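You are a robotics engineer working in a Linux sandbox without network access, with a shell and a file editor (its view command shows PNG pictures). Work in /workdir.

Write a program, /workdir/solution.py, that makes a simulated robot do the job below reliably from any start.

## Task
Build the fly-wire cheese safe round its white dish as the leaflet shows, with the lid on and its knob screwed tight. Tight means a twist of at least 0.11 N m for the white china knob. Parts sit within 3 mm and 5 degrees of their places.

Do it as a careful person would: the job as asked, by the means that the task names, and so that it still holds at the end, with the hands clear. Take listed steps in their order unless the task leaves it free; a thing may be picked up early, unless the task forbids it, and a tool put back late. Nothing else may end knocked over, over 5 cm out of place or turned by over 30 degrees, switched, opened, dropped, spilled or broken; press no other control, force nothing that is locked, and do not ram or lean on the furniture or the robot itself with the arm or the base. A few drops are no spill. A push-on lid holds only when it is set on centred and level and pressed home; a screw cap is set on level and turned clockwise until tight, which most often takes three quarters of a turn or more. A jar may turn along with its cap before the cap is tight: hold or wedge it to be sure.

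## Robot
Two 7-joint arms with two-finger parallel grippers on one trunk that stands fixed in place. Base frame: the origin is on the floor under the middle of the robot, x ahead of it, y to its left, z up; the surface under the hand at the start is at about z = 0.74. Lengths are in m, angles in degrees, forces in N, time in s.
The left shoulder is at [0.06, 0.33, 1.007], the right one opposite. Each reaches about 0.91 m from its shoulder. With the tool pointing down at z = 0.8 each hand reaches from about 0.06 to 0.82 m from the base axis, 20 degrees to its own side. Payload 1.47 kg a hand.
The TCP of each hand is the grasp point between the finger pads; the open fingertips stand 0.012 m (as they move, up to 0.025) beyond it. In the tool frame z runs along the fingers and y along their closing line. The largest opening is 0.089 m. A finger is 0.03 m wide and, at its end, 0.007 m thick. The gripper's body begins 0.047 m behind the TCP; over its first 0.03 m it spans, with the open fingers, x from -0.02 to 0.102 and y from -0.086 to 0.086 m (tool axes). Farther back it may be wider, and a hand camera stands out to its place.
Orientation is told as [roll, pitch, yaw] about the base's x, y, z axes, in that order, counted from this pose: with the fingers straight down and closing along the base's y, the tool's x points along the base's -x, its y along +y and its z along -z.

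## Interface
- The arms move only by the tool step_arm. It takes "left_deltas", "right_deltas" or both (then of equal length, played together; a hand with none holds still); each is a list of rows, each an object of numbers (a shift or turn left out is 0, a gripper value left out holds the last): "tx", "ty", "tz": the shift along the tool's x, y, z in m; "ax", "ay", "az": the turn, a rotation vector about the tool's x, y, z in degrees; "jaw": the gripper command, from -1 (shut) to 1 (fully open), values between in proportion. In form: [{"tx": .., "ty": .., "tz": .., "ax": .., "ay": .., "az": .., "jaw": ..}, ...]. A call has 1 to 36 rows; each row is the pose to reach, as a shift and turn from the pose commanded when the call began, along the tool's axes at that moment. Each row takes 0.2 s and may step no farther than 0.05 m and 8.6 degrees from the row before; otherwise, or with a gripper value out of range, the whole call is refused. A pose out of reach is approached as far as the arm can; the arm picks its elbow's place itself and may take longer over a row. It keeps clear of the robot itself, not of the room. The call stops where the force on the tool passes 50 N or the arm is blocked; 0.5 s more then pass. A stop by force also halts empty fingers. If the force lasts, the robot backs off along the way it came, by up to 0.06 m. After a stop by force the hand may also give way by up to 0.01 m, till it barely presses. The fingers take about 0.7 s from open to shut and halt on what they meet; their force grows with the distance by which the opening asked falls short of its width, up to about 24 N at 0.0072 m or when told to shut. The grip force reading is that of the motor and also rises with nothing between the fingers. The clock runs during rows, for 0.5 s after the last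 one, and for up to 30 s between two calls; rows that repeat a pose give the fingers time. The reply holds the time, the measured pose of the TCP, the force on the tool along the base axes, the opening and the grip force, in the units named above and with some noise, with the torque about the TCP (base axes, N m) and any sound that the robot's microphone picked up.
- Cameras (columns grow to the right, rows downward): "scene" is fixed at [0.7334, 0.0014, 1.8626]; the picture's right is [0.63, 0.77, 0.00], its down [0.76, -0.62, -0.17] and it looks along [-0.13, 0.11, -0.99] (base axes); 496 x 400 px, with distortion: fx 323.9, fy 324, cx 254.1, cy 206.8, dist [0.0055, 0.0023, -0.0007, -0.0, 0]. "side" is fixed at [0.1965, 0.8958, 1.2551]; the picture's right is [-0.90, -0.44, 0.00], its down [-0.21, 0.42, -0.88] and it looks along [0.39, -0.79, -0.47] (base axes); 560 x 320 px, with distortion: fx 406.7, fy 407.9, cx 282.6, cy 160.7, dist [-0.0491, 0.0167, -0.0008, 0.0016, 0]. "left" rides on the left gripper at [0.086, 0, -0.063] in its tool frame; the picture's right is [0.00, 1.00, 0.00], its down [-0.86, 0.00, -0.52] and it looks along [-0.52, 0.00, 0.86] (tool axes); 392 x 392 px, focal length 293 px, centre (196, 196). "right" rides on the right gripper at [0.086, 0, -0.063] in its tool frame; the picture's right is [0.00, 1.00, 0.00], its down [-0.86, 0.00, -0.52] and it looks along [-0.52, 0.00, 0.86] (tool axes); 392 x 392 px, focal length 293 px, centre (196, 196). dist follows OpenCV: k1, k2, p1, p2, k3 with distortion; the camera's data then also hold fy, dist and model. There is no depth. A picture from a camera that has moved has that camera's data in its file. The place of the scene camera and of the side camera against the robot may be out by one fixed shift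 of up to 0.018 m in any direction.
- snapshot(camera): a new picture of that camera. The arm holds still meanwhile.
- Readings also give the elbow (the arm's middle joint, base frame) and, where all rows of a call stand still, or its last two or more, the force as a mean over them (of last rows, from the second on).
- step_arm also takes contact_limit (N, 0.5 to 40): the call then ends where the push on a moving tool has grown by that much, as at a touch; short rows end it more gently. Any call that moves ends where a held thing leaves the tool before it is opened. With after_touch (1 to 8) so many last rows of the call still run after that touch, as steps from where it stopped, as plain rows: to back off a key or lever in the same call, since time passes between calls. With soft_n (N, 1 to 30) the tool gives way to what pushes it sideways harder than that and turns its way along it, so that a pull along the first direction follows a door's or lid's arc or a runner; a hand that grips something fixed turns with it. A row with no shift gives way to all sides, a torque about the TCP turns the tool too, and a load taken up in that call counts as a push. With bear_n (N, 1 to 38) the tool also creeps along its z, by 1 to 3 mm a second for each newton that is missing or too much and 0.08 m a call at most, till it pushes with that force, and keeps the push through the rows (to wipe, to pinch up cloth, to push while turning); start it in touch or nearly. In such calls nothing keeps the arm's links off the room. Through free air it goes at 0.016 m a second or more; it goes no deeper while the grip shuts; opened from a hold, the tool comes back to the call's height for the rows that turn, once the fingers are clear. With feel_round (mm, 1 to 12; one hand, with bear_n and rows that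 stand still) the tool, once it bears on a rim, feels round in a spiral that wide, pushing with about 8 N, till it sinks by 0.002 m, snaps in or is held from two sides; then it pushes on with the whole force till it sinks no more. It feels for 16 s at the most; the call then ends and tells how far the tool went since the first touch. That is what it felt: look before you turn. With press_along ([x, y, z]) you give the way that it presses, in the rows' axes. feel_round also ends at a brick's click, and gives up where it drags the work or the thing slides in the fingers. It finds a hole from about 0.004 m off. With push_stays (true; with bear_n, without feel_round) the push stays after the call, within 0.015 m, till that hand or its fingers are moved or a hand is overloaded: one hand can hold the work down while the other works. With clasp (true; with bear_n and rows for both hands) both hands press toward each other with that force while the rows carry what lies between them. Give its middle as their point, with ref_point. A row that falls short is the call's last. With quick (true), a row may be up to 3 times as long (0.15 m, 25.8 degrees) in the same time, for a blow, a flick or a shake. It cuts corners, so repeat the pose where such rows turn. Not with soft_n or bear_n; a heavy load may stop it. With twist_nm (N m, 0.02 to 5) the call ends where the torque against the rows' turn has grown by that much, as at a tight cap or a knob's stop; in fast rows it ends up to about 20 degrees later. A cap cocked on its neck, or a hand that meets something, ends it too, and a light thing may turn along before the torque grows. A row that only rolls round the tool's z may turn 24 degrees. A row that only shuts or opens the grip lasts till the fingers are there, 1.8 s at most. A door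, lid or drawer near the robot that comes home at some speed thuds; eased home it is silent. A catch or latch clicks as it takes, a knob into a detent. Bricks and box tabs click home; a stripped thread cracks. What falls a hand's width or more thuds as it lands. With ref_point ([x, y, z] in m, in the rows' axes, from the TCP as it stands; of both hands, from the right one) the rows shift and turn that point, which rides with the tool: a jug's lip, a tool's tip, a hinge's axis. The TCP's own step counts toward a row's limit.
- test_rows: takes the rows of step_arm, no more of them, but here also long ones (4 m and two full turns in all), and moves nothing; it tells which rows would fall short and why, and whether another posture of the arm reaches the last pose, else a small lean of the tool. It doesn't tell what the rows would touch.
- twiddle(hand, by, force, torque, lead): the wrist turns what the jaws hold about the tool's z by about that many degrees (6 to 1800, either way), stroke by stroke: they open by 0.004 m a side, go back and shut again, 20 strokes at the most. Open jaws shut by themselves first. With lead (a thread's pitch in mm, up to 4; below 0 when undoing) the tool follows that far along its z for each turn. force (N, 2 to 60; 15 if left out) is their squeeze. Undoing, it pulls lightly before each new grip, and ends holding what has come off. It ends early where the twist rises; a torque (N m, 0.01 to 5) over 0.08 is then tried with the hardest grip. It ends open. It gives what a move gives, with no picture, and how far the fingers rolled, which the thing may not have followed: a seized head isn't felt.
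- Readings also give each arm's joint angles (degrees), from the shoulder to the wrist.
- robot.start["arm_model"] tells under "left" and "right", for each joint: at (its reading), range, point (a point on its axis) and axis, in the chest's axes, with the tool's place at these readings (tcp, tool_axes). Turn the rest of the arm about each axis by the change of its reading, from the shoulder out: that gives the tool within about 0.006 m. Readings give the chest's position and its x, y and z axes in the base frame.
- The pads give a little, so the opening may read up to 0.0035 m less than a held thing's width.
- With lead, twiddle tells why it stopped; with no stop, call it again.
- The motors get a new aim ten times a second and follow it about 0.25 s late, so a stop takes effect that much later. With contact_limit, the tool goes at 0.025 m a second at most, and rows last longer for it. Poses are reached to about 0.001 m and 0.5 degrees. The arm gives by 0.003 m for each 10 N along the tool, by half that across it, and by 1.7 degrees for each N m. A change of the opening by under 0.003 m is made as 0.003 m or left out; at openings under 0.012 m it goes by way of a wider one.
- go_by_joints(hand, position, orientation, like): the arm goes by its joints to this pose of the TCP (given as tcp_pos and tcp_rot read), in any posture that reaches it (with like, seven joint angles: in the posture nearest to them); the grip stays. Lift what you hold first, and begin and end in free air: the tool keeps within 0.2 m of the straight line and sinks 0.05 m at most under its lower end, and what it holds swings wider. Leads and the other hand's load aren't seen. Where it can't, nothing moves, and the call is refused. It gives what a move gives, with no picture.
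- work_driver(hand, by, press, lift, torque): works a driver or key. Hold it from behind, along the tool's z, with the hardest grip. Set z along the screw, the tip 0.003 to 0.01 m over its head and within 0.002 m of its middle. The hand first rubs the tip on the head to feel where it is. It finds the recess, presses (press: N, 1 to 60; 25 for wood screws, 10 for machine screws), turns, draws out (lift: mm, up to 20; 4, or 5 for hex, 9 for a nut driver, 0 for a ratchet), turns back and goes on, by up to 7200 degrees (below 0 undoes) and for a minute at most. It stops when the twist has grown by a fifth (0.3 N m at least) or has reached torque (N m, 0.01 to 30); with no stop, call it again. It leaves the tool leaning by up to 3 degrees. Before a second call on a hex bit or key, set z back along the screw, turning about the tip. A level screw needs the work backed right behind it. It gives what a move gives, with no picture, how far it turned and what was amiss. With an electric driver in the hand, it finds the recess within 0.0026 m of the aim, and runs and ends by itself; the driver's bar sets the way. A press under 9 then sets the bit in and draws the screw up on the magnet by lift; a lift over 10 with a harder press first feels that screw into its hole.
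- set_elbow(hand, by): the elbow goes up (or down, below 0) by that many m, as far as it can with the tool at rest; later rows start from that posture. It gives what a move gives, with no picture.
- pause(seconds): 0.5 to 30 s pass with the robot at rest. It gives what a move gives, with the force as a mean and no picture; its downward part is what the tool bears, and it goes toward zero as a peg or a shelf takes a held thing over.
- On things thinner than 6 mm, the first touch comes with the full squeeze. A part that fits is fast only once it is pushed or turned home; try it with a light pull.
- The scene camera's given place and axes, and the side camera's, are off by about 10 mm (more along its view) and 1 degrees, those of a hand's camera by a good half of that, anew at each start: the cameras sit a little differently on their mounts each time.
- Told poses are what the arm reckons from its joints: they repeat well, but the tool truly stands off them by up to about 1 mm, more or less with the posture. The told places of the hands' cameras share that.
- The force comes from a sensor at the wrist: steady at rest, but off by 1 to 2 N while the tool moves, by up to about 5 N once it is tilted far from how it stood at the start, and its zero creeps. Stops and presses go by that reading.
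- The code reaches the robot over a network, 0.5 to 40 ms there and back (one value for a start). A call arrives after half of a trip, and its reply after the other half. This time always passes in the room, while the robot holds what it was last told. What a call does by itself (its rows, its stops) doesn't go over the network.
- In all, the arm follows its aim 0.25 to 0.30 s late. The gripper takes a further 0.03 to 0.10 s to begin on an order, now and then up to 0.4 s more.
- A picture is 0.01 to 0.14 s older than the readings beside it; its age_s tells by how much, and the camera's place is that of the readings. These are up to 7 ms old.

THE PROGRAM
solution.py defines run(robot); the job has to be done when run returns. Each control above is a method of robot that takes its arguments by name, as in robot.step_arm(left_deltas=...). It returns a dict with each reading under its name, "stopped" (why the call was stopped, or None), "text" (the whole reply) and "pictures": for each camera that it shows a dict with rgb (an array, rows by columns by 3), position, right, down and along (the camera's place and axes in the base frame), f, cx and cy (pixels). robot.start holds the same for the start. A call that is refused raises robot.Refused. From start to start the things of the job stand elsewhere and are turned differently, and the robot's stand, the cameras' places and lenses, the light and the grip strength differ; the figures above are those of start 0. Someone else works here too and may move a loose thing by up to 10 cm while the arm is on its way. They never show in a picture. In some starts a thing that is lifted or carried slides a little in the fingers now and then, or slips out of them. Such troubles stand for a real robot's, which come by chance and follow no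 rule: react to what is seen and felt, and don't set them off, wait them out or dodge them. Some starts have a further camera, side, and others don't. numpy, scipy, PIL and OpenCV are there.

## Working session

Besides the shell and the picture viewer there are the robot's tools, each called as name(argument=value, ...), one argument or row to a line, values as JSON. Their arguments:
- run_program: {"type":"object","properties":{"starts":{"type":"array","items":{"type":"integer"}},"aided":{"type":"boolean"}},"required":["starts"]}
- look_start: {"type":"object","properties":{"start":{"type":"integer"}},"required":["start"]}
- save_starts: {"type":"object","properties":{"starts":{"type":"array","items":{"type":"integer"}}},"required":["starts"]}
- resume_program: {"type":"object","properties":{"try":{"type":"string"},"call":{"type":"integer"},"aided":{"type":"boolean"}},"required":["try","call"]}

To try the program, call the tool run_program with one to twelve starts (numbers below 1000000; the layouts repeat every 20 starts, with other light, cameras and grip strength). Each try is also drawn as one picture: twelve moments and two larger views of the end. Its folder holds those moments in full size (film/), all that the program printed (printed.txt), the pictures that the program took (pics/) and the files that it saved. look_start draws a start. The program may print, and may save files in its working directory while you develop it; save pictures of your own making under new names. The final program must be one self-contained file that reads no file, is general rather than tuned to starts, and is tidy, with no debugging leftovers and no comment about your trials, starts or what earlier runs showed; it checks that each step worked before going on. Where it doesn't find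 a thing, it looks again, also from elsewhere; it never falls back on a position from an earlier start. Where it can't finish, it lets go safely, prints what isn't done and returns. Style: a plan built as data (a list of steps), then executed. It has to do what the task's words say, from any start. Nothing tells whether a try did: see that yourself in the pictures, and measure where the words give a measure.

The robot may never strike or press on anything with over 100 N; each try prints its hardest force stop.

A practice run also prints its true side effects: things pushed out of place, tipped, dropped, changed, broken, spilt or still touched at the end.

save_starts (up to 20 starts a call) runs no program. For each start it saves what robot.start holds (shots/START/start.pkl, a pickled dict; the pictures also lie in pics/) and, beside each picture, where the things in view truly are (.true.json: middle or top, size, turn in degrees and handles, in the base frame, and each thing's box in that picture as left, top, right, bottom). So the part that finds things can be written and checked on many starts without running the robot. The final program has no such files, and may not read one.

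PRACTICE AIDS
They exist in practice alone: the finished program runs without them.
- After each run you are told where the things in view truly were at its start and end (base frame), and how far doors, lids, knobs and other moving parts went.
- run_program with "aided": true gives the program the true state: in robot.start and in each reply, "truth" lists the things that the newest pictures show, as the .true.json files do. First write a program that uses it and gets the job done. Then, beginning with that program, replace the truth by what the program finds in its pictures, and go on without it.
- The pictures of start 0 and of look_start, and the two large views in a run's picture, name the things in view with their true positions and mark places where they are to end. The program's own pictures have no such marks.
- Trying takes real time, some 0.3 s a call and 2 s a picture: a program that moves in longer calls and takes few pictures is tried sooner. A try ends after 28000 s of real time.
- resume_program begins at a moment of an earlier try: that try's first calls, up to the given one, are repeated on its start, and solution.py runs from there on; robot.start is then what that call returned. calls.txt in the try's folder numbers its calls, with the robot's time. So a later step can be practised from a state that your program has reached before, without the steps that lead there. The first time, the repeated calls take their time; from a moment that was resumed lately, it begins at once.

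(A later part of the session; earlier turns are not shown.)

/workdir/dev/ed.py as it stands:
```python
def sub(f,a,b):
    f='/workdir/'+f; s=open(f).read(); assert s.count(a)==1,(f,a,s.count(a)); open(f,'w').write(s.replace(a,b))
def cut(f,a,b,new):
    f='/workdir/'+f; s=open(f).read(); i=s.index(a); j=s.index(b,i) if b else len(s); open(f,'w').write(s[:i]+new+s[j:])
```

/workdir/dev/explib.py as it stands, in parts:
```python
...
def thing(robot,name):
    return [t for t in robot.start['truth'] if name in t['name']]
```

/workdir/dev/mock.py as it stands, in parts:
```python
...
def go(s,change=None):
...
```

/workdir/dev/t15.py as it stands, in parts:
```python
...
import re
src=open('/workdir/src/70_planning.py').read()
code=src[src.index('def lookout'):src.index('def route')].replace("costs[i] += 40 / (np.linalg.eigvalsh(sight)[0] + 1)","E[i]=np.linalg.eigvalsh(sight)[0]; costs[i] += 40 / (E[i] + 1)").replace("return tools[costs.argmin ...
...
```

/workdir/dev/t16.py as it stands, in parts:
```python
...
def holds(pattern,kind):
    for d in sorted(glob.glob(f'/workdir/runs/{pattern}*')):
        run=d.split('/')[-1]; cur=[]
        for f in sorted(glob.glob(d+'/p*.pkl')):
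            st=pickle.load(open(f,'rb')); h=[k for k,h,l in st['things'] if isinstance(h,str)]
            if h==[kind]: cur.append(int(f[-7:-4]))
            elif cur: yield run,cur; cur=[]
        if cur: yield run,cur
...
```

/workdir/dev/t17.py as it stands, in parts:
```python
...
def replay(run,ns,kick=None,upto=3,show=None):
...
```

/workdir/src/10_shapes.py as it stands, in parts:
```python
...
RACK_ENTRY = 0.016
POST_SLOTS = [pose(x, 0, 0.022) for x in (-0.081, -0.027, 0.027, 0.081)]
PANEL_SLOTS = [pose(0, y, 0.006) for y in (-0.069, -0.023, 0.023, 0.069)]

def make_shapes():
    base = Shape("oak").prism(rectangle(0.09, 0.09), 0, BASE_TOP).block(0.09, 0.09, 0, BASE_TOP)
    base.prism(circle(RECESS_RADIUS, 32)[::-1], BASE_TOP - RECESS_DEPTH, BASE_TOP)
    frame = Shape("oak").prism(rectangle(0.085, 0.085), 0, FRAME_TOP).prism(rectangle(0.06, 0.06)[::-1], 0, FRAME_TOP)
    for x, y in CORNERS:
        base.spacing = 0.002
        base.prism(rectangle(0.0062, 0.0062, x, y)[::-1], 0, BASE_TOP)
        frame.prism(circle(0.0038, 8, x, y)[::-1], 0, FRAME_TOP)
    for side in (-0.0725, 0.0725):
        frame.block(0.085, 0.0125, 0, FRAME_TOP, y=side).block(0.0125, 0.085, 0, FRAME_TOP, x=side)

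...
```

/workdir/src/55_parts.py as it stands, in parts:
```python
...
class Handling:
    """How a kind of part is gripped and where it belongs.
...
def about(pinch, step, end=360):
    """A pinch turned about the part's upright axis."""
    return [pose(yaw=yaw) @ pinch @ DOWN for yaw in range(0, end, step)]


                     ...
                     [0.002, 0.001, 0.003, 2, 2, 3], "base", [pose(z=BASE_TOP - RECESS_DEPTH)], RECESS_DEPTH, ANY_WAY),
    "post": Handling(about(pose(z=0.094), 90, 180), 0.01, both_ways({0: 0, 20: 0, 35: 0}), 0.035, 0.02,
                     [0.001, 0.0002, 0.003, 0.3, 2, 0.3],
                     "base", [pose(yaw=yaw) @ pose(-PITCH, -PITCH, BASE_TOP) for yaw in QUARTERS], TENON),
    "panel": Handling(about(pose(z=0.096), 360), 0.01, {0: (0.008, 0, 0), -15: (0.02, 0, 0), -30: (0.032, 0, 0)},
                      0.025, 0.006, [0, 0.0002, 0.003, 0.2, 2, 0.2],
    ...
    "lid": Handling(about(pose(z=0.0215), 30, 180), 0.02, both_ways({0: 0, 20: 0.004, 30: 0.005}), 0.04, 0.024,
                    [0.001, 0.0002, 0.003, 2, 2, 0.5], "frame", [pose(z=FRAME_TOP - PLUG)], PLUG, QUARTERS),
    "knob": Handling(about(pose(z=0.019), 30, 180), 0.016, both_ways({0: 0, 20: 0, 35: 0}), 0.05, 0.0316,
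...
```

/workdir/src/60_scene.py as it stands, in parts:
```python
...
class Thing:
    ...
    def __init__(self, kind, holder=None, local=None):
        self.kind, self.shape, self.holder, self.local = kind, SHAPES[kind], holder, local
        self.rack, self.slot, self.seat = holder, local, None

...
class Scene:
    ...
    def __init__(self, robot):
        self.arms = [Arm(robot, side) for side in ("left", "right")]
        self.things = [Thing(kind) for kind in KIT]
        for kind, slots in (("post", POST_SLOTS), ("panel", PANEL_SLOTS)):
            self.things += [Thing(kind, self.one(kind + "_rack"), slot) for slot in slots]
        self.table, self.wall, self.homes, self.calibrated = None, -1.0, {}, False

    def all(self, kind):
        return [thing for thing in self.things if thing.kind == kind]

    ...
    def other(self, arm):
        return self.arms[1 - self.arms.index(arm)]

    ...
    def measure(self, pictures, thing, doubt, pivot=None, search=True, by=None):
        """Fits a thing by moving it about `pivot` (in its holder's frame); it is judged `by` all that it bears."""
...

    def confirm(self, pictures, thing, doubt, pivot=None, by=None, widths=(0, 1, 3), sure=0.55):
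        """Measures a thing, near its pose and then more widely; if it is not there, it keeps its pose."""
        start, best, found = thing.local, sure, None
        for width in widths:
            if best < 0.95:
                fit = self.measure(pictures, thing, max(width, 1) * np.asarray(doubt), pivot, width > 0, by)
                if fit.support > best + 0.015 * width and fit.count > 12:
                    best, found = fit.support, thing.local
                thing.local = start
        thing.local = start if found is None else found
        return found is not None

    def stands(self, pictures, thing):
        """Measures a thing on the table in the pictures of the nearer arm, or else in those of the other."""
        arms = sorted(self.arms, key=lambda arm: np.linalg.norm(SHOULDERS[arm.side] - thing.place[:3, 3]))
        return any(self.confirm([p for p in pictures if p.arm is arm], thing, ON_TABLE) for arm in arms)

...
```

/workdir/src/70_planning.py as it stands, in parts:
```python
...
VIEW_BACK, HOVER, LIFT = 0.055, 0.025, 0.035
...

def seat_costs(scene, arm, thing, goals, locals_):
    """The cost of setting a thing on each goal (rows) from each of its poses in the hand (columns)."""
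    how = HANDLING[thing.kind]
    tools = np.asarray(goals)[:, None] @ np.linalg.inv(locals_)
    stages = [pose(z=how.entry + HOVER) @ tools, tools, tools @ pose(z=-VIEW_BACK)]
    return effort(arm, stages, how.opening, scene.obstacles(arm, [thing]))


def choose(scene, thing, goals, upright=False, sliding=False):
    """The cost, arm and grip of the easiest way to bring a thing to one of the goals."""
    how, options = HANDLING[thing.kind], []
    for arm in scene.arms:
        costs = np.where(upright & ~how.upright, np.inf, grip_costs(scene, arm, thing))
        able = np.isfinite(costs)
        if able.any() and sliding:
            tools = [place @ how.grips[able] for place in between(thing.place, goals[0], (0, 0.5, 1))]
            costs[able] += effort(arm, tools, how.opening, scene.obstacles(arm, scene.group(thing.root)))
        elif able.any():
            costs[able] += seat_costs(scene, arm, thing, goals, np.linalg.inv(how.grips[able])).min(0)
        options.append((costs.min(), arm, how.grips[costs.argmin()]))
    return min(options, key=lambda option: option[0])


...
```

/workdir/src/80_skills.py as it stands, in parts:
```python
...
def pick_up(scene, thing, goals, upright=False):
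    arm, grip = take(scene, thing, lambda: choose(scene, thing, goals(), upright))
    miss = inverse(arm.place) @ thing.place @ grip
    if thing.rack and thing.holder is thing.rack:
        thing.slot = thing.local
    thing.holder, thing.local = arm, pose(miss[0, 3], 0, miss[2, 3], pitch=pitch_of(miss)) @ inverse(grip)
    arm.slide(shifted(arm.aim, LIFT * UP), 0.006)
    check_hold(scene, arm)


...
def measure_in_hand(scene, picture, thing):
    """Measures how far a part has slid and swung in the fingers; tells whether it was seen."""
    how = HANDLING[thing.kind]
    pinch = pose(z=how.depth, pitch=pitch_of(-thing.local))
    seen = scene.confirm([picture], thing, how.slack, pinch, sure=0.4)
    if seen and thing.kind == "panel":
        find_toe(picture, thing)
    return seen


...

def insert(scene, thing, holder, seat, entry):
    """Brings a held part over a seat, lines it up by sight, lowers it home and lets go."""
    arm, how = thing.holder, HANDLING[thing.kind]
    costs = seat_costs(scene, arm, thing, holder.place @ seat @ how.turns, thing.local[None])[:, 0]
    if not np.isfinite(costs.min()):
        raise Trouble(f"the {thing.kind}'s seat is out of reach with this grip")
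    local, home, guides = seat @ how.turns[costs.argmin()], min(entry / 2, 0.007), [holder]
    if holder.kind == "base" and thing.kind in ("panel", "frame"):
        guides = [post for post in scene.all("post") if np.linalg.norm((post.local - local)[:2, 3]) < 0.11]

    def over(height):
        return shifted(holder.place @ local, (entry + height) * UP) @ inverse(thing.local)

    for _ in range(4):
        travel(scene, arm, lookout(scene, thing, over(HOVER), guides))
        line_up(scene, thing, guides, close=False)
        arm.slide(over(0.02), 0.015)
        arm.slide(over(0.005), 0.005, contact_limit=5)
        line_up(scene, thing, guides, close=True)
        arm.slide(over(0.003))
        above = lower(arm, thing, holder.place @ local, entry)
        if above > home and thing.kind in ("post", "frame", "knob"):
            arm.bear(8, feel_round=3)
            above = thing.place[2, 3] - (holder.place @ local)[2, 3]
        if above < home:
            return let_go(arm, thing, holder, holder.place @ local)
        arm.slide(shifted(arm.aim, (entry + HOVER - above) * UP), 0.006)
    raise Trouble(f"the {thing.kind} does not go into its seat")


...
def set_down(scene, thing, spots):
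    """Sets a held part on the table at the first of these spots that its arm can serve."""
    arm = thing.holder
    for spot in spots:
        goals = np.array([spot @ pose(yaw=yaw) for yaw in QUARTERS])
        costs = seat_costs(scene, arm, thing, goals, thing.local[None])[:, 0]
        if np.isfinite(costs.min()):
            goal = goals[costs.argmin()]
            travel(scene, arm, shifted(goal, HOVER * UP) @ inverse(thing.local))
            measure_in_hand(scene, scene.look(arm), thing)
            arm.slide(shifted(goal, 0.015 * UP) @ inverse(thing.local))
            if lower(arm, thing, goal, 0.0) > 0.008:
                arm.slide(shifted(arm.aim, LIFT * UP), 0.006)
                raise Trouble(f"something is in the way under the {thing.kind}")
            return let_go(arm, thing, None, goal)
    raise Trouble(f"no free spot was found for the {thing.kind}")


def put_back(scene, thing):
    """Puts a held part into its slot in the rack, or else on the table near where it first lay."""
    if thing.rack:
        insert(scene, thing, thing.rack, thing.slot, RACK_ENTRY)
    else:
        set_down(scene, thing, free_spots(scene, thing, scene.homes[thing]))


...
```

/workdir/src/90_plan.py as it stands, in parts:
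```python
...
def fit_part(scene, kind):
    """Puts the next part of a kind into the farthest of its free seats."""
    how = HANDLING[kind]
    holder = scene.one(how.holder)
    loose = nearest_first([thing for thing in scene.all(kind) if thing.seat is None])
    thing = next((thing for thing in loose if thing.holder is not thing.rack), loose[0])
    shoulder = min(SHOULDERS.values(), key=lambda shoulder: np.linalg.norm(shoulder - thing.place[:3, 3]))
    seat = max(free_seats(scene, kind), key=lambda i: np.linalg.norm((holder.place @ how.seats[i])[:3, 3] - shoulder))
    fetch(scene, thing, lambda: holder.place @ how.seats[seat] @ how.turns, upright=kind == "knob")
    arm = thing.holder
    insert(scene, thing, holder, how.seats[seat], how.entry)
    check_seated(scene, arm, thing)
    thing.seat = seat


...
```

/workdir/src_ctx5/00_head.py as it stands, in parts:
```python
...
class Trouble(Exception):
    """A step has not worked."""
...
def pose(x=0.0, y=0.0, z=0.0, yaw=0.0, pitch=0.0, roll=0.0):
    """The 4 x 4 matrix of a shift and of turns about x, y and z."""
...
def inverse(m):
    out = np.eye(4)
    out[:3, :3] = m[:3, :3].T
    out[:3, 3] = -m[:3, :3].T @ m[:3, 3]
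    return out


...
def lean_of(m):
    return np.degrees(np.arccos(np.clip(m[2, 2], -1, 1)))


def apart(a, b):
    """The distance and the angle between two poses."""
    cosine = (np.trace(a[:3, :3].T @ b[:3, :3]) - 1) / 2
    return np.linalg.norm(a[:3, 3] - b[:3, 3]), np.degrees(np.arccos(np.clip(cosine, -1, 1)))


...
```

```bash
cd /workdir/dev && sed -i 's/h=\[k for k,h,l in st\[.things.\] if isinstance(h,str)\]/h=[k for k,h,l in st["things"] if h==st["side"]]/' t16.py && cat > t19.py <<'EOF'
from t17 import *
for kind in sys.argv[1:]:
    H=[(r,ns) for pat in('019','020') for r,ns in holds(pat,kind) if len(ns)>=3]; H=H[::max(1,len(H)//12)]; res={}
    for run,ns in H:
        ref=replay(run,ns,upto=2)[0]
        for kick in ([0,0,-5,0,0,0],[0,0,-9,0,3,0],[0,0,-4,0,-5,0],[0,0,-16,0,2,0]):
            if kick[2]<-10 and kind not in('post','panel'): continue
            k=np.r_[np.array(kick[:3])/1e3,kick[3:]]; o=replay(run,ns,k,upto=2)[0]; D=inverse(ref[4])@o[4]
            bad=np.hypot(*D[:2,3])>.001 or abs(D[2,3])>.002 or lean_of(D)>1.2
            res.setdefault(str(kick[2::2]),[]).append(f"{run[-2:]}:{o[1]:.2f}/{ref[1]:.2f}({np.hypot(*D[:2,3])*1e3:.0f},{D[2,3]*1e3:.0f},{lean_of(D):.0f})" if bad else '')
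    print(kind,len(H)); [print('  ',k,*filter(None,v)) for k,v in res.items()]
EOF
python3 t19.py panel post dish > /tmp/a.txt & python3 t19.py lid frame knob; python3 t17.py knob 019 020; python3 t17.py post 019 020; wait; cat /tmp/a.txt
```

```text
lid 18
   [-5, 0]
   [-9, 3]
   [-4, -5] 40:0.92/0.93(3,-1,0)
frame 12
   [-5, 0]
   [-9, 3]
   [-4, -5]
knob 10
   [-5, 0]
   [-9, 3] 40:0.42/0.68(3,-1,10)
   [-4, -5]
019 40 92 0.85[1.9 -3.9 p0.1 r-1.2] k0.0 | 0.88[2.2 -4.3 p-0.4 r-2.1] k0.0 |
knob 10 mean [-0.34 -0.05 -0.06 -1.27  0.46 -0.01  0.    0.    0.86] sd [0.9  0.13 1.51 3.23 0.46 0.01 0.   0.   0.07]
019 40 26 0.74[-1.0 3.6 p-0.6 r-0.1] k0.0 | 0.84[-1.3 4.0 p-0.5 r-0.0] k0.0 |
019 40 34 0.83[-1.5 1.4 p0.4 r0.1] k0.0 | 0.81[-1.8 1.6 p0.4 r0.1] k0.0 |
019 52 18 0.75[-1.3 1.7 p0.1 r-0.1] k0.0 | 0.86[-1.7 2.0 p0.2 r-0.1] k0.0 |
019 52 24 0.85[-1.3 0.9 p0.2 r-0.1] k0.0 | 0.86[-1.5 1.1 p0.3 r-0.1] k0.0 |
020 56 15 0.95[-1.4 0.2 p0.3 r-0.0] k0.0 | 0.92[-2.0 0.4 p0.7 r-0.0] k0.0 |
020 58 23 0.90[-1.1 9.7 p0.9 r-0.4] k0.0 | 0.93[-1.2 9.7 p0.9 r-0.4] k0.0 |
020 58 29 0.71[-0.8 1.1 p-1.3 r-0.2] k0.0 | 0.84[-1.4 1.4 p-1.7 r-0.2] k0.0 |
020 59 30 0.89[-1.6 1.3 p0.7 r0.0] k0.0 | 0.88[-1.7 1.4 p0.7 r0.0] k0.0 |
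post 56 mean [-0.75  0.    0.59 -0.04  0.21 -0.01  0.    0.    0.87] sd [0.53 0.08 1.45 0.17 0.34 0.12 0.   0.   0.05]
panel 14
   [-5, 0] 44:0.82/0.92(0,2,0)
   [-9, 3] 42:0.72/0.73(0,2,0) 54:0.79/0.81(3,5,1) 56:0.55/0.87(2,4,2) 58:0.91/0.96(0,2,0)
   [-4, -5]
   [-16, 2] 40:0.91/0.96(0,2,0) 42:0.78/0.73(1,4,1) 52:0.53/0.91(7,12,5) 54:0.65/0.81(8,14,6) 55:0.80/0.83(0,2,1) 56:0.83/0.93(0,3,0) 57:0.54/0.94(9,17,6) 58:0.89/0.96(0,3,0)
post 14
   [-5, 0]
   [-9, 3]
   [-4, -5]
   [-16, 2] 54:0.66/0.91(0,16,0) 58:0.59/0.90(0,28,1)
dish 14
   [-5, 0] 55:0.64/0.64(0,1,4) 60:0.62/0.73(1,2,4)
   [-9, 3] 42:0.79/0.86(4,-2,0) 50:0.70/0.74(2,3,3)
   [-4, -5] 42:0.77/0.86(4,-2,0)
```

```bash
cd /workdir && grep -B14 -m1 "RAISED" runs/020_start58/log.txt | cut -c1-150; sed -n '/RAISED/,/== /p' runs/020_start58/log.txt | grep panel_rack | head -8 | cut -c1-120; cat > /tmp/e7.py <<'EOF'
import sys; sys.path.insert(0,'/workdir/dev')
from ed import *
cut('src/60_scene.py','    def confirm(','    def stands(','''    def confirm(self, pictures, thing, doubt, pivot=None, by=None, widths=(0, 1, 3), drops=(), sure=0.55):
        """Measures a thing, near its pose, more widely and lower by `drops`; if it is not there, it keeps its pose."""
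        start, best, found = thing.local, sure, None
        for width, drop in [(width, 0.0) for width in widths] + [(1, drop) for drop in drops]:
            if best < 0.95:
                thing.local = start @ pose(z=-drop)
                fit = self.measure(pictures, thing, max(width, 1) * np.asarray(doubt), pivot, width > 0, by)
                if fit.support > best + 0.015 * width + 2 * drop and fit.count > 12:
                    best, found = fit.support, thing.local
        thing.local = start if found is None else found
        return found is not None

''')
sub('src/80_skills.py','how.slack, pinch, sure=0.4)','how.slack, pinch, drops=(0.006, 0.012, 0.018), sure=0.4)')
sub('src/55_parts.py','Handling(about(pose(z=0.094), 90, 180), 0.01,','Handling(about(pose(z=0.094), 90, 180), 0.002,')
sub('src/55_parts.py','[0.001, 0.0002, 0.003, 0.3, 2, 0.3],\n                     "base"','[0.0005, 0.0002, 0.003, 0.3, 2, 0.3],\n                     "base"')
sub('src/55_parts.py','Handling(about(pose(z=0.096), 360), 0.01,','Handling(about(pose(z=0.096), 360), 0.002,')
sub('src/55_parts.py','[0.001, 0.0002, 0.003, 2, 2, 0.5], "frame"','[0.0015, 0.0002, 0.003, 2, 2, 0.5], "frame"')
sub('src/80_skills.py','''    if thing.rack and thing.holder is thing.rack:
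        thing.slot = thing.local
''','')
sub('src/60_scene.py','self.rack, self.slot, self.seat = holder, local, None','self.rack, self.seat = holder, None')
sub('src/60_scene.py','''for kind, slots in (("post", POST_SLOTS), ("panel", PANEL_SLOTS)):''','for kind, slots in SLOTS.items():')
cut('src/10_shapes.py','POST_SLOTS =','\n\ndef make_shapes','''SLOTS = {"post": [pose(x, 0, 0.022) for x in (-0.081, -0.027, 0.027, 0.081)],
         "panel": [pose(0, y, 0.006) for y in (-0.069, -0.023, 0.023, 0.069)]}
''')
cut('src/80_skills.py','def insert(','    if holder.kind == "base" and','''def insert(scene, thing, holder, seats, entry):
    """Brings a held part over the easiest of some seats, lines it up by sight, lowers it home and lets go."""
    arm = thing.holder
    costs = seat_costs(scene, arm, thing, holder.place @ seats, thing.local[None], entry)[:, 0]
    if not np.isfinite(costs.min()):
        raise Trouble(f"the {thing.kind}'s seat is out of reach with this grip")
    local, home, guides = seats[costs.argmin()], min(entry / 2, 0.007), [holder]
''')
sub('src/80_skills.py','''        insert(scene, thing, thing.rack, thing.slot, RACK_ENTRY)''','''        taken = [other.local for other in scene.all(thing.kind) if other.holder is thing.rack]
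        slots = [slot for slot in SLOTS[thing.kind] if all(apart(slot, other)[0] > 0.01 for other in taken)]
        insert(scene, thing, thing.rack, np.array([slot @ pose(yaw=yaw) for slot in slots for yaw in (0, 180)]), RACK_ENTRY)''')
sub('src/80_skills.py','"""Puts a held part into its slot in the rack,','"""Puts a held part into a free slot of its rack,')
sub('src/80_skills.py','seat_costs(scene, arm, thing, goals, thing.local[None])[:, 0]','seat_costs(scene, arm, thing, goals, thing.local[None], 0.0)[:, 0]')
sub('src/90_plan.py','insert(scene, thing, holder, how.seats[seat], how.entry)','insert(scene, thing, holder, how.seats[seat] @ how.turns, how.entry)')
sub('src/70_planning.py','def seat_costs(scene, arm, thing, goals, locals_):','def seat_costs(scene, arm, thing, goals, locals_, entry):')
sub('src/70_planning.py','stages = [pose(z=how.entry + HOVER) @ tools, tools,','stages = [pose(z=entry + HOVER) @ tools, tools,')
sub('src/70_planning.py','np.linalg.inv(how.grips[able])).min(0)','np.linalg.inv(how.grips[able]), how.entry).min(0)')
EOF
python3 /tmp/e7.py; cd dev; python3 t19.py panel post > /tmp/a.txt & cd /workdir/dev;  python3 mock.py 0 3 11 16 18 | cut -c1-200; wait; cat /tmp/a.txt
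```

```text
33    p1 post_rack 0.87/1426 [ 3.6  0.7 -1.8]
33    p1 dish 0.83/148 [0.5 1.8 0. ]
33    p1 dish 0.83/148 [0.5 1.8 0. ]
33    p1 dish 0.83/148 [0.5 1.8 0. ]
33    p4 knob 0.95/42 [ 0.9 -3.4  0. ]
33   survey 
33 == bring the panels within reach
50    p7 panel_rack 0.86/393 [-0.3 -0.1  0.1] 1.0 1.0 0.8 0.8 1.0
50    p7 panel_rack 0.86/393 [-0.3 -0.1  0.1] 1.0 1.0 0.8 0.8 1.0
50    p7 panel_rack 0.86/393 [-0.3 -0.1  0.1] 1.0 1.0 0.8 0.8 1.0
55   take panel left tilt 0 w=5.6 at [639.2 225.8] q=[ 11.  30.   0.  96.  -0.  55. -74.]
62    p8 panel_rack 0.38/355 [-0.6  2.1 -0.1] 0.8 0.6 0.2 0.2
62    p8 panel_rack 0.53/374 [ 1.1  2.6 -0.1] 0.7 0.2 0.7 0.6
62    p8 panel_rack 0.56/380 [ 1.   2.7 -0.1] 0.7 0.2 0.7 0.7
62   shove RAISED Trouble('the panel_rack is not where it was')
62   shove RAISED Trouble('the panel_rack is not where it was')
91    p9 panel_rack 0.92/1852 [ 1.   2.1 -0.3]
91    p9 panel_rack 0.91/1852 [ 1.   2.1 -0.3]
91    p9 panel_rack 0.91/1852 [ 1.   2.1 -0.3]
380    p54 panel_rack 0.60/322 [-0.8  0.6  0.1] 0.5 0.6 0.6
380    p54 panel_rack 0.60/322 [-0.8  0.7  0.1] 0.5 0.6 0.6
380    p54 panel_rack 0.61/322 [-0.8  0.7  0.1] 0.5 0.7 0.6
380    p54 panel_rack/panel_rack 0.94/65 [-0.1 -0.7]
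0 park-5 diL1.9 poL0.0 poL0.0 poL0.0 poL0.0 paL1.7 paL0.9 paL0.9 paL0.6/15 frR1.6 liR0.8/20 knR0.5 knL0.0 gap 6 n56 16s
3 park-20 [-4,1,0] paL0.9 [2,0,15] baL0.0 diL1.9 poL2.3/20 poL0.0 poL0.0 poL0.0 paL0.9 paL0.9 paL0.9 paL0.4/15 frR1.6 liR0.0 knR0.6 knL0.0 gap 6 n57 19s
11 park-10 [-3,3,-22] paL0.9 diL1.9 poL3.9/35 poL0.9 poL0.0 poL0.0 paL4.1/30 paL1.5/15 paL1.0 FAIL slide panel 4 into the grooves: no grip was found for the panel gap 6 n37 30s
16 park-20 [-2,1,8] paL1.1 diL1.9 poR2.8/20 poL0.8 poL0.0 poL0.0 paR1.3/15 paL1.4/15 paL0.9 paL0.4/15 frR1.6 liR0.6/20 knR0.6 knR0.0 gap 6 n59 19s
18 park-10 [-4,1,0] paL0.9 [-8,-2,0] baL0.0 diL1.9 poL2.3/20 poL0.0 poL0.0 poL0.0 paL1.3/15 paL1.3/15 paL0.9 <gap 4 at 28 [0.69 0.26 0.88]->[0.58 0.04 0.99]> paL0.1 frR1.6 liR0.6/20 knR2.4/20 knR0.8 k
panel 14
   [-5, 0] 44:0.80/0.79(0,2,0)
   [-9, 3] 42:0.73/0.76(0,2,0) 54:0.77/0.74(2,5,1)
   [-4, -5]
   [-16, 2] 40:0.92/0.96(0,2,0) 54:0.77/0.74(2,5,1) 55:0.84/0.83(0,2,1)
post 14
   [-5, 0]
   [-9, 3]
   [-4, -5]
   [-16, 2]
```

```bash
cd /workdir && wc -l src/*.py && cat src/55_parts.py
```

```text
   71 src/00_head.py
  197 src/10_shapes.py
  158 src/20_vision.py
   97 src/30_search.py
  120 src/40_geometry.py
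   77 src/50_arm.py
   52 src/55_parts.py
  164 src/60_scene.py
  166 src/70_planning.py
  292 src/80_skills.py
  173 src/90_plan.py
 1567 total
# ----------------------------------------------------------------------------- how parts are held

class Handling:
    """How a kind of part is gripped and where it belongs.

    `pinches` are the tool's poses, in the part's frame, at the point that the pads close on; the TCP is
    `depth` behind it. The tool may take `tilts` about its closing line, each with a shift of that point.
    The jaws come `opening` wide and read `width` on the part, which may then sit off by `slack`.
    Its `seats` are poses on the part of kind `holder`, at any of its `turns`; it meets them `entry` above.
    """

    def __init__(self, pinches, depth, tilts, opening, width, slack, holder=None, seats=(), entry=0.0, turns=(0,)):
        self.depth, self.opening, self.width, self.slack = depth, opening, width, np.array(slack)
        self.holder, self.seats, self.entry = holder, list(seats), entry
        self.turns = np.array([pose(yaw=yaw) for yaw in turns])
        options = list(product(pinches, (0, 180), tilts))
        self.grips = np.array([pinch @ pose(yaw=flip) @ pose(*tilts[tilt], pitch=tilt) @ pose(z=-depth)
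                               for pinch, flip, tilt in options])
        tilts = np.array([tilt for _, _, tilt in options])
        self.upright = tilts == 0
        # A tilt that brings the camera over the part shows less of it.
        self.costs = (tilts / 25) ** 2 + np.maximum(tilts, 0) / 12


def about(pinch, step, end=360):
    """A pinch turned about the part's upright axis."""
    return [pose(yaw=yaw) @ pinch @ DOWN for yaw in range(0, end, step)]


def both_ways(rises):
    """Tilts to either side, each with the rise that keeps the finger's corner clear."""
    return {sign * tilt: (0, 0, -rise) for tilt, rise in rises.items() for sign in (1, -1)}


QUARTERS, ANY_WAY, STRAIGHT = range(0, 360, 90), range(0, 360, 30), {0: (0, 0, 0)}
HANDLING = {
    "base": Handling(about(pose(0, -0.0583, 0.0167), 90), 0.0213, STRAIGHT, 0.075, 0.0597, [0] * 6),
    "dish": Handling(about(pose(0, -0.0415, 0.017, roll=20), 20), 0.0253, STRAIGHT, 0.022, 0.0072,
                     [0.002, 0.001, 0.003, 2, 2, 3], "base", [pose(z=BASE_TOP - RECESS_DEPTH)], RECESS_DEPTH, ANY_WAY),
    "post": Handling(about(pose(z=0.094), 90, 180), 0.002, both_ways({0: 0, 20: 0, 35: 0}), 0.035, 0.02,
                     [0.0005, 0.0002, 0.003, 0.3, 2, 0.3],
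                     "base", [pose(yaw=yaw) @ pose(-PITCH, -PITCH, BASE_TOP) for yaw in QUARTERS], TENON),
    "panel": Handling(about(pose(z=0.096), 360), 0.002, {0: (0.008, 0, 0), -15: (0.02, 0, 0), -30: (0.032, 0, 0)},
                      0.025, 0.006, [0, 0.0002, 0.003, 0.2, 2, 0.2],
                      "base", [pose(yaw=yaw) @ pose(0, -PITCH, BASE_TOP) for yaw in QUARTERS], POST_LENGTH, (0, 180)),
    "frame": Handling(about(pose(0, -0.0725, 0.0075), 90), 0.02, both_ways({0: 0, 20: 0.003}), 0.04, 0.025,
                      [0.001, 0.0003, 0.003, 0.4, 2, 1], "base", [pose(z=BASE_TOP + POST_LENGTH)], PEG, QUARTERS),
    "lid": Handling(about(pose(z=0.0215), 30, 180), 0.02, both_ways({0: 0, 20: 0.004, 30: 0.005}), 0.04, 0.024,
                    [0.0015, 0.0002, 0.003, 2, 2, 0.5], "frame", [pose(z=FRAME_TOP - PLUG)], PLUG, QUARTERS),
    "knob": Handling(about(pose(z=0.019), 30, 180), 0.016, both_ways({0: 0, 20: 0, 35: 0}), 0.05, 0.0316,
                     [0.001, 0.0002, 0.003, 0, 2, 1.5], "lid", [pose(z=BOSS_TOP + 0.0063)], 0.005, ANY_WAY),
}
```

```bash
cd /workdir && cat src/70_planning.py
```

```text
# -------------------------------------------------------------------------------- grips and ways

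VIEW_BACK, HOVER, LIFT = 0.055, 0.025, 0.035
LEAST_GAP, LEAST_SPARE = 0.004, 0.006


def effort(arm, stages, opening=0.0, obstacles=None):
    """The cost of each option, given as a row of the tool's poses; infinite if out of reach or in the way."""
    stages = np.stack(stages, -3)
    joints, spare = solve(arm.side, stages)
    cost = np.where(spare > LEAST_SPARE, strain(joints, spare), np.inf).reshape(-1, stages.shape[-3]).max(1)
    joints = joints.reshape(len(cost), -1, 7)
    cost[np.ptp(joints, axis=1).max(1) > 60] = np.inf
    able = np.isfinite(cost)
    if obstacles is not None and able.any():
        gaps = obstacles.gaps(*arm_balls(arm.side, joints[able].reshape(-1, 7), hand_balls(opening)))
        gaps = gaps.reshape(able.sum(), -1).min(1)
        cost[able] += np.where(gaps > LEAST_GAP, np.maximum(0.02 - gaps, 0) / 0.01, np.inf)
    return cost.reshape(stages.shape[:-3])


def grip_costs(scene, arm, thing):
    """The cost of taking a thing by each of its grips."""
    how = HANDLING[thing.kind]
    tools = thing.place @ how.grips
    stages = [tools @ pose(z=-VIEW_BACK), tools, pose(z=LIFT) @ tools]
    return effort(arm, stages, how.opening, scene.obstacles(arm, [thing])) + how.costs


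def seat_costs(scene, arm, thing, goals, locals_, entry):
    """The cost of setting a thing on each goal (rows) from each of its poses in the hand (columns)."""
    how = HANDLING[thing.kind]
    tools = np.asarray(goals)[:, None] @ np.linalg.inv(locals_)
    stages = [pose(z=entry + HOVER) @ tools, tools, tools @ pose(z=-VIEW_BACK)]
    return effort(arm, stages, how.opening, scene.obstacles(arm, [thing]))


def choose(scene, thing, goals, upright=False, sliding=False):
    """The cost, arm and grip of the easiest way to bring a thing to one of the goals."""
    how, options = HANDLING[thing.kind], []
    for arm in scene.arms:
        costs = np.where(upright & ~how.upright, np.inf, grip_costs(scene, arm, thing))
        able = np.isfinite(costs)
        if able.any() and sliding:
            tools = [place @ how.grips[able] for place in between(thing.place, goals[0], (0, 0.5, 1))]
            costs[able] += effort(arm, tools, how.opening, scene.obstacles(arm, scene.group(thing.root)))
        elif able.any():
            costs[able] += seat_costs(scene, arm, thing, goals, np.linalg.inv(how.grips[able]), how.entry).min(0)
        options.append((costs.min(), arm, how.grips[costs.argmin()]))
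    return min(options, key=lambda option: option[0])


def lookout(scene, thing, tool, guides):
    """A pose at or somewhat above `tool` from which the camera sees enough of the guides past a held part."""
    arm, turn = thing.holder, pose(yaw=yaw_of(tool))
    shifts = carry(turn, [(0, 0, 0), *product((0, -0.02, 0.02, -0.04, 0.04), (0, -0.03, 0.03), (0.025, 0.06, 0.1))])
    tools = np.array([shifted(tool, shift) for shift in shifts])
    costs = effort(arm, [tools], arm.opening, scene.obstacles(arm)) + np.linalg.norm(shifts, axis=1) / 0.04
    for i in np.flatnonzero(np.isfinite(costs)):
        camera, sight = tools[i] @ arm.mount, np.zeros((2, 2))
        cover = pairs(scene.standing()) + [(finger_shape(arm.opening), tools[i]), (thing.shape, tools[i] @ thing.local)]
        for shape, place in pairs(guides):
            points, ways = shape.outline(carry(inverse(place), camera[:3, 3]), FOCAL)
            points, ways = carry(place, points), ways @ place[:3, :3].T
            seen = carry(inverse(camera), points)
            shown = (np.abs(seen[:, :2]) < 0.62 * seen[:, 2:]).all(1) & ~hidden(points, camera[:3, 3], cover)
            normals = unit(np.cross(ways, points - camera[:3, 3]))[shown, :2]
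            sight += normals.T @ normals
        costs[i] += 20 / (np.linalg.eigvalsh(sight)[0] + 1)
    return tools[costs.argmin()]


def route(scene, arm, goal):
    """Postures by way of which the arm gets to a posture, clear of everything."""
    obstacles, riders = scene.obstacles(arm), scene.riders(arm)
    ends = np.array([arm.joints, goal])
    tools = link_frames(arm.side, ends)[-1]
    end_gaps = obstacles.gaps(*arm_balls(arm.side, ends, riders))
    legs = {}

    def leg(a, b):
        if (a.tobytes(), b.tobytes()) not in legs:
            joints = np.linspace(a, b, 3 + int((np.abs(b - a) * (1, 1, 1, 1, 0.5, 0.5, 0.3)).max() / 1.5))
            gaps = obstacles.gaps(*arm_balls(arm.side, joints, riders))
            off = np.linalg.norm(link_frames(arm.side, joints)[-1][:, None, :3, 3] - tools[:, :3, 3], axis=2)
            wanted = np.minimum(0.04, (end_gaps + 0.3 * off).min(1))
            clear = (gaps > np.minimum(0.008, (end_gaps - 0.002 + 0.1 * off).min(1))).all()
            legs[a.tobytes(), b.tobytes()] = 1 + 200 * np.maximum(wanted - gaps, 0).max() if clear else np.inf
        return legs[a.tobytes(), b.tobytes()]

    def above(tool):
        rises = [height - tool[2, 3] for height in (0.88, 0.94, 1.0, 1.06, 1.12, 1.18) if height > tool[2, 3] + 0.02]
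        postures = [solve(arm.side, raised(arm.side, tool, rise)) for rise in rises]
        return [[]] + [[joints[0]] for joints, spare in postures if spare[0] > 0]

    ways = [up + middle + down + [ends[1]]
            for middle in ([], [np.array(PARKING, float)]) for up in above(tools[0]) for down in above(tools[1])]
    best_cost, best = np.inf, None
    for way in sorted(ways, key=len):
        cost = len(way)
        for a, b in zip([ends[0]] + way, way):
            cost += leg(a, b) - 1 if cost < best_cost else 0
        if cost < best_cost:
            best_cost, best = cost, way
    if best is None:
        raise Trouble(f"no clear way was found for the {arm.side} arm")
    return best


def room_for(scene, thing, places, around):
    """The gap between a thing at each of these places and the table's edge or the (shape, pose) pairs around."""
    hx, hy, _ = thing.shape.corners(np.eye(4)).max((0, 1))
    footprint = np.array(list(product(spread(-hx, hx, 0.02), spread(-hy, hy, 0.02), [0.008])))
    points = footprint @ places[:, :3, :3].transpose(0, 2, 1) + places[:, None, :3, 3]
    edge = np.minimum(points[..., :2] - scene.table[0], scene.table[1] - points[..., :2]).min((1, 2))
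    return np.minimum(Obstacles(around).gaps(points, 0.0), edge + 0.005)


def free_spots(scene, thing, near, reserved=()):
    """Places on the table with room for a part and well within reach, the best ones first."""
    spots = np.array([pose(x, y, TABLE, yaw_of(near)) for x, y in product(*map(spread, *scene.table, (0.012, 0.012)))])
    reach = np.min([np.linalg.norm(spots[:, :2, 3] - at[:2], axis=1) for at in SHOULDERS.values()], 0)
    gaps = room_for(scene, thing, spots, pairs(scene.standing([thing])) + list(reserved))
    costs = np.linalg.norm((spots - near)[:, :2, 3], axis=1) / 0.2 + np.maximum(np.abs(reach - 0.5) - 0.1, 0) / 0.03
    costs += np.where(gaps > 0.007, np.maximum(0.06 - gaps, 0) / 0.02 + 0.02 / np.maximum(gaps, 0.007), np.inf)
    return spots[np.argsort(costs)[:min(120, np.isfinite(costs).sum())]]


def ease_of_building(scene, places):
    """The cost of reaching all seats that are still free, with the base at each of these places."""
    total, offsets = np.zeros(len(places)), {"base": np.eye(4)}
    for kind, how in HANDLING.items():
        loose = [thing for thing in scene.all(kind) if thing.seat is None]
        if how.seats:
            offsets[kind] = offsets[how.holder] @ how.seats[0]
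        if how.seats and loose:
            side = min(SHOULDERS, key=lambda side: np.linalg.norm(SHOULDERS[side] - loose[0].place[:3, 3]))
            usable = how.upright | (kind != "knob")
            for seat in free_seats(scene, kind):
                goals = pose(z=how.entry + HOVER) @ places @ offsets[how.holder] @ how.seats[seat]
                joints, spare = solve(side, goals[:, None] @ how.grips[usable])
                costs = np.where(spare > LEAST_SPARE + 0.004, strain(joints, spare), 30).reshape(len(places), -1)
                total += (costs + how.costs[usable]).min(1)
    return total


def free_seats(scene, kind):
    return [i for i in range(len(HANDLING[kind].seats)) if all(thing.seat != i for thing in scene.all(kind))]


def slides(scene, thing, shifts, yaws, movable=()):
    """Places that a thing can slide to in a straight line, with their costs and the movable things in the way."""
    moves = np.array([(x, y, yaw) for x, y, yaw in product(shifts, shifts, yaws)])
    ways = np.array([[shifted(thing.place @ pose(yaw=share * yaw), (share * x, share * y, 0)) for x, y, yaw in moves]
                     for share in np.linspace(0, 1, 5)])

    def crowding(things):
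        gaps = np.array([room_for(scene, thing, places, pairs(things)) for places in ways])
        return np.where((gaps > np.minimum(0.012, gaps[0] - 0.001)).all(0), np.maximum(0.04 - gaps[-1], 0) / 0.02, np.inf)

    costs = np.hypot(*moves.T[:2]) / 0.05 + np.abs(moves[:, 2]) / 20 + 3 * np.any(moves, axis=1)
    costs += crowding(scene.standing([*scene.group(thing), *movable]))
    ways, costs = ways[:, np.isfinite(costs)], costs[np.isfinite(costs)]
    hindrances = np.array([crowding([other]) for other in movable]).reshape(-1, len(costs))
    in_the_way = [[other for other, cost in zip(movable, column) if cost == np.inf] for column in hindrances.T]
    return ways[-1], costs + np.minimum(hindrances, 4).sum(0), in_the_way
```

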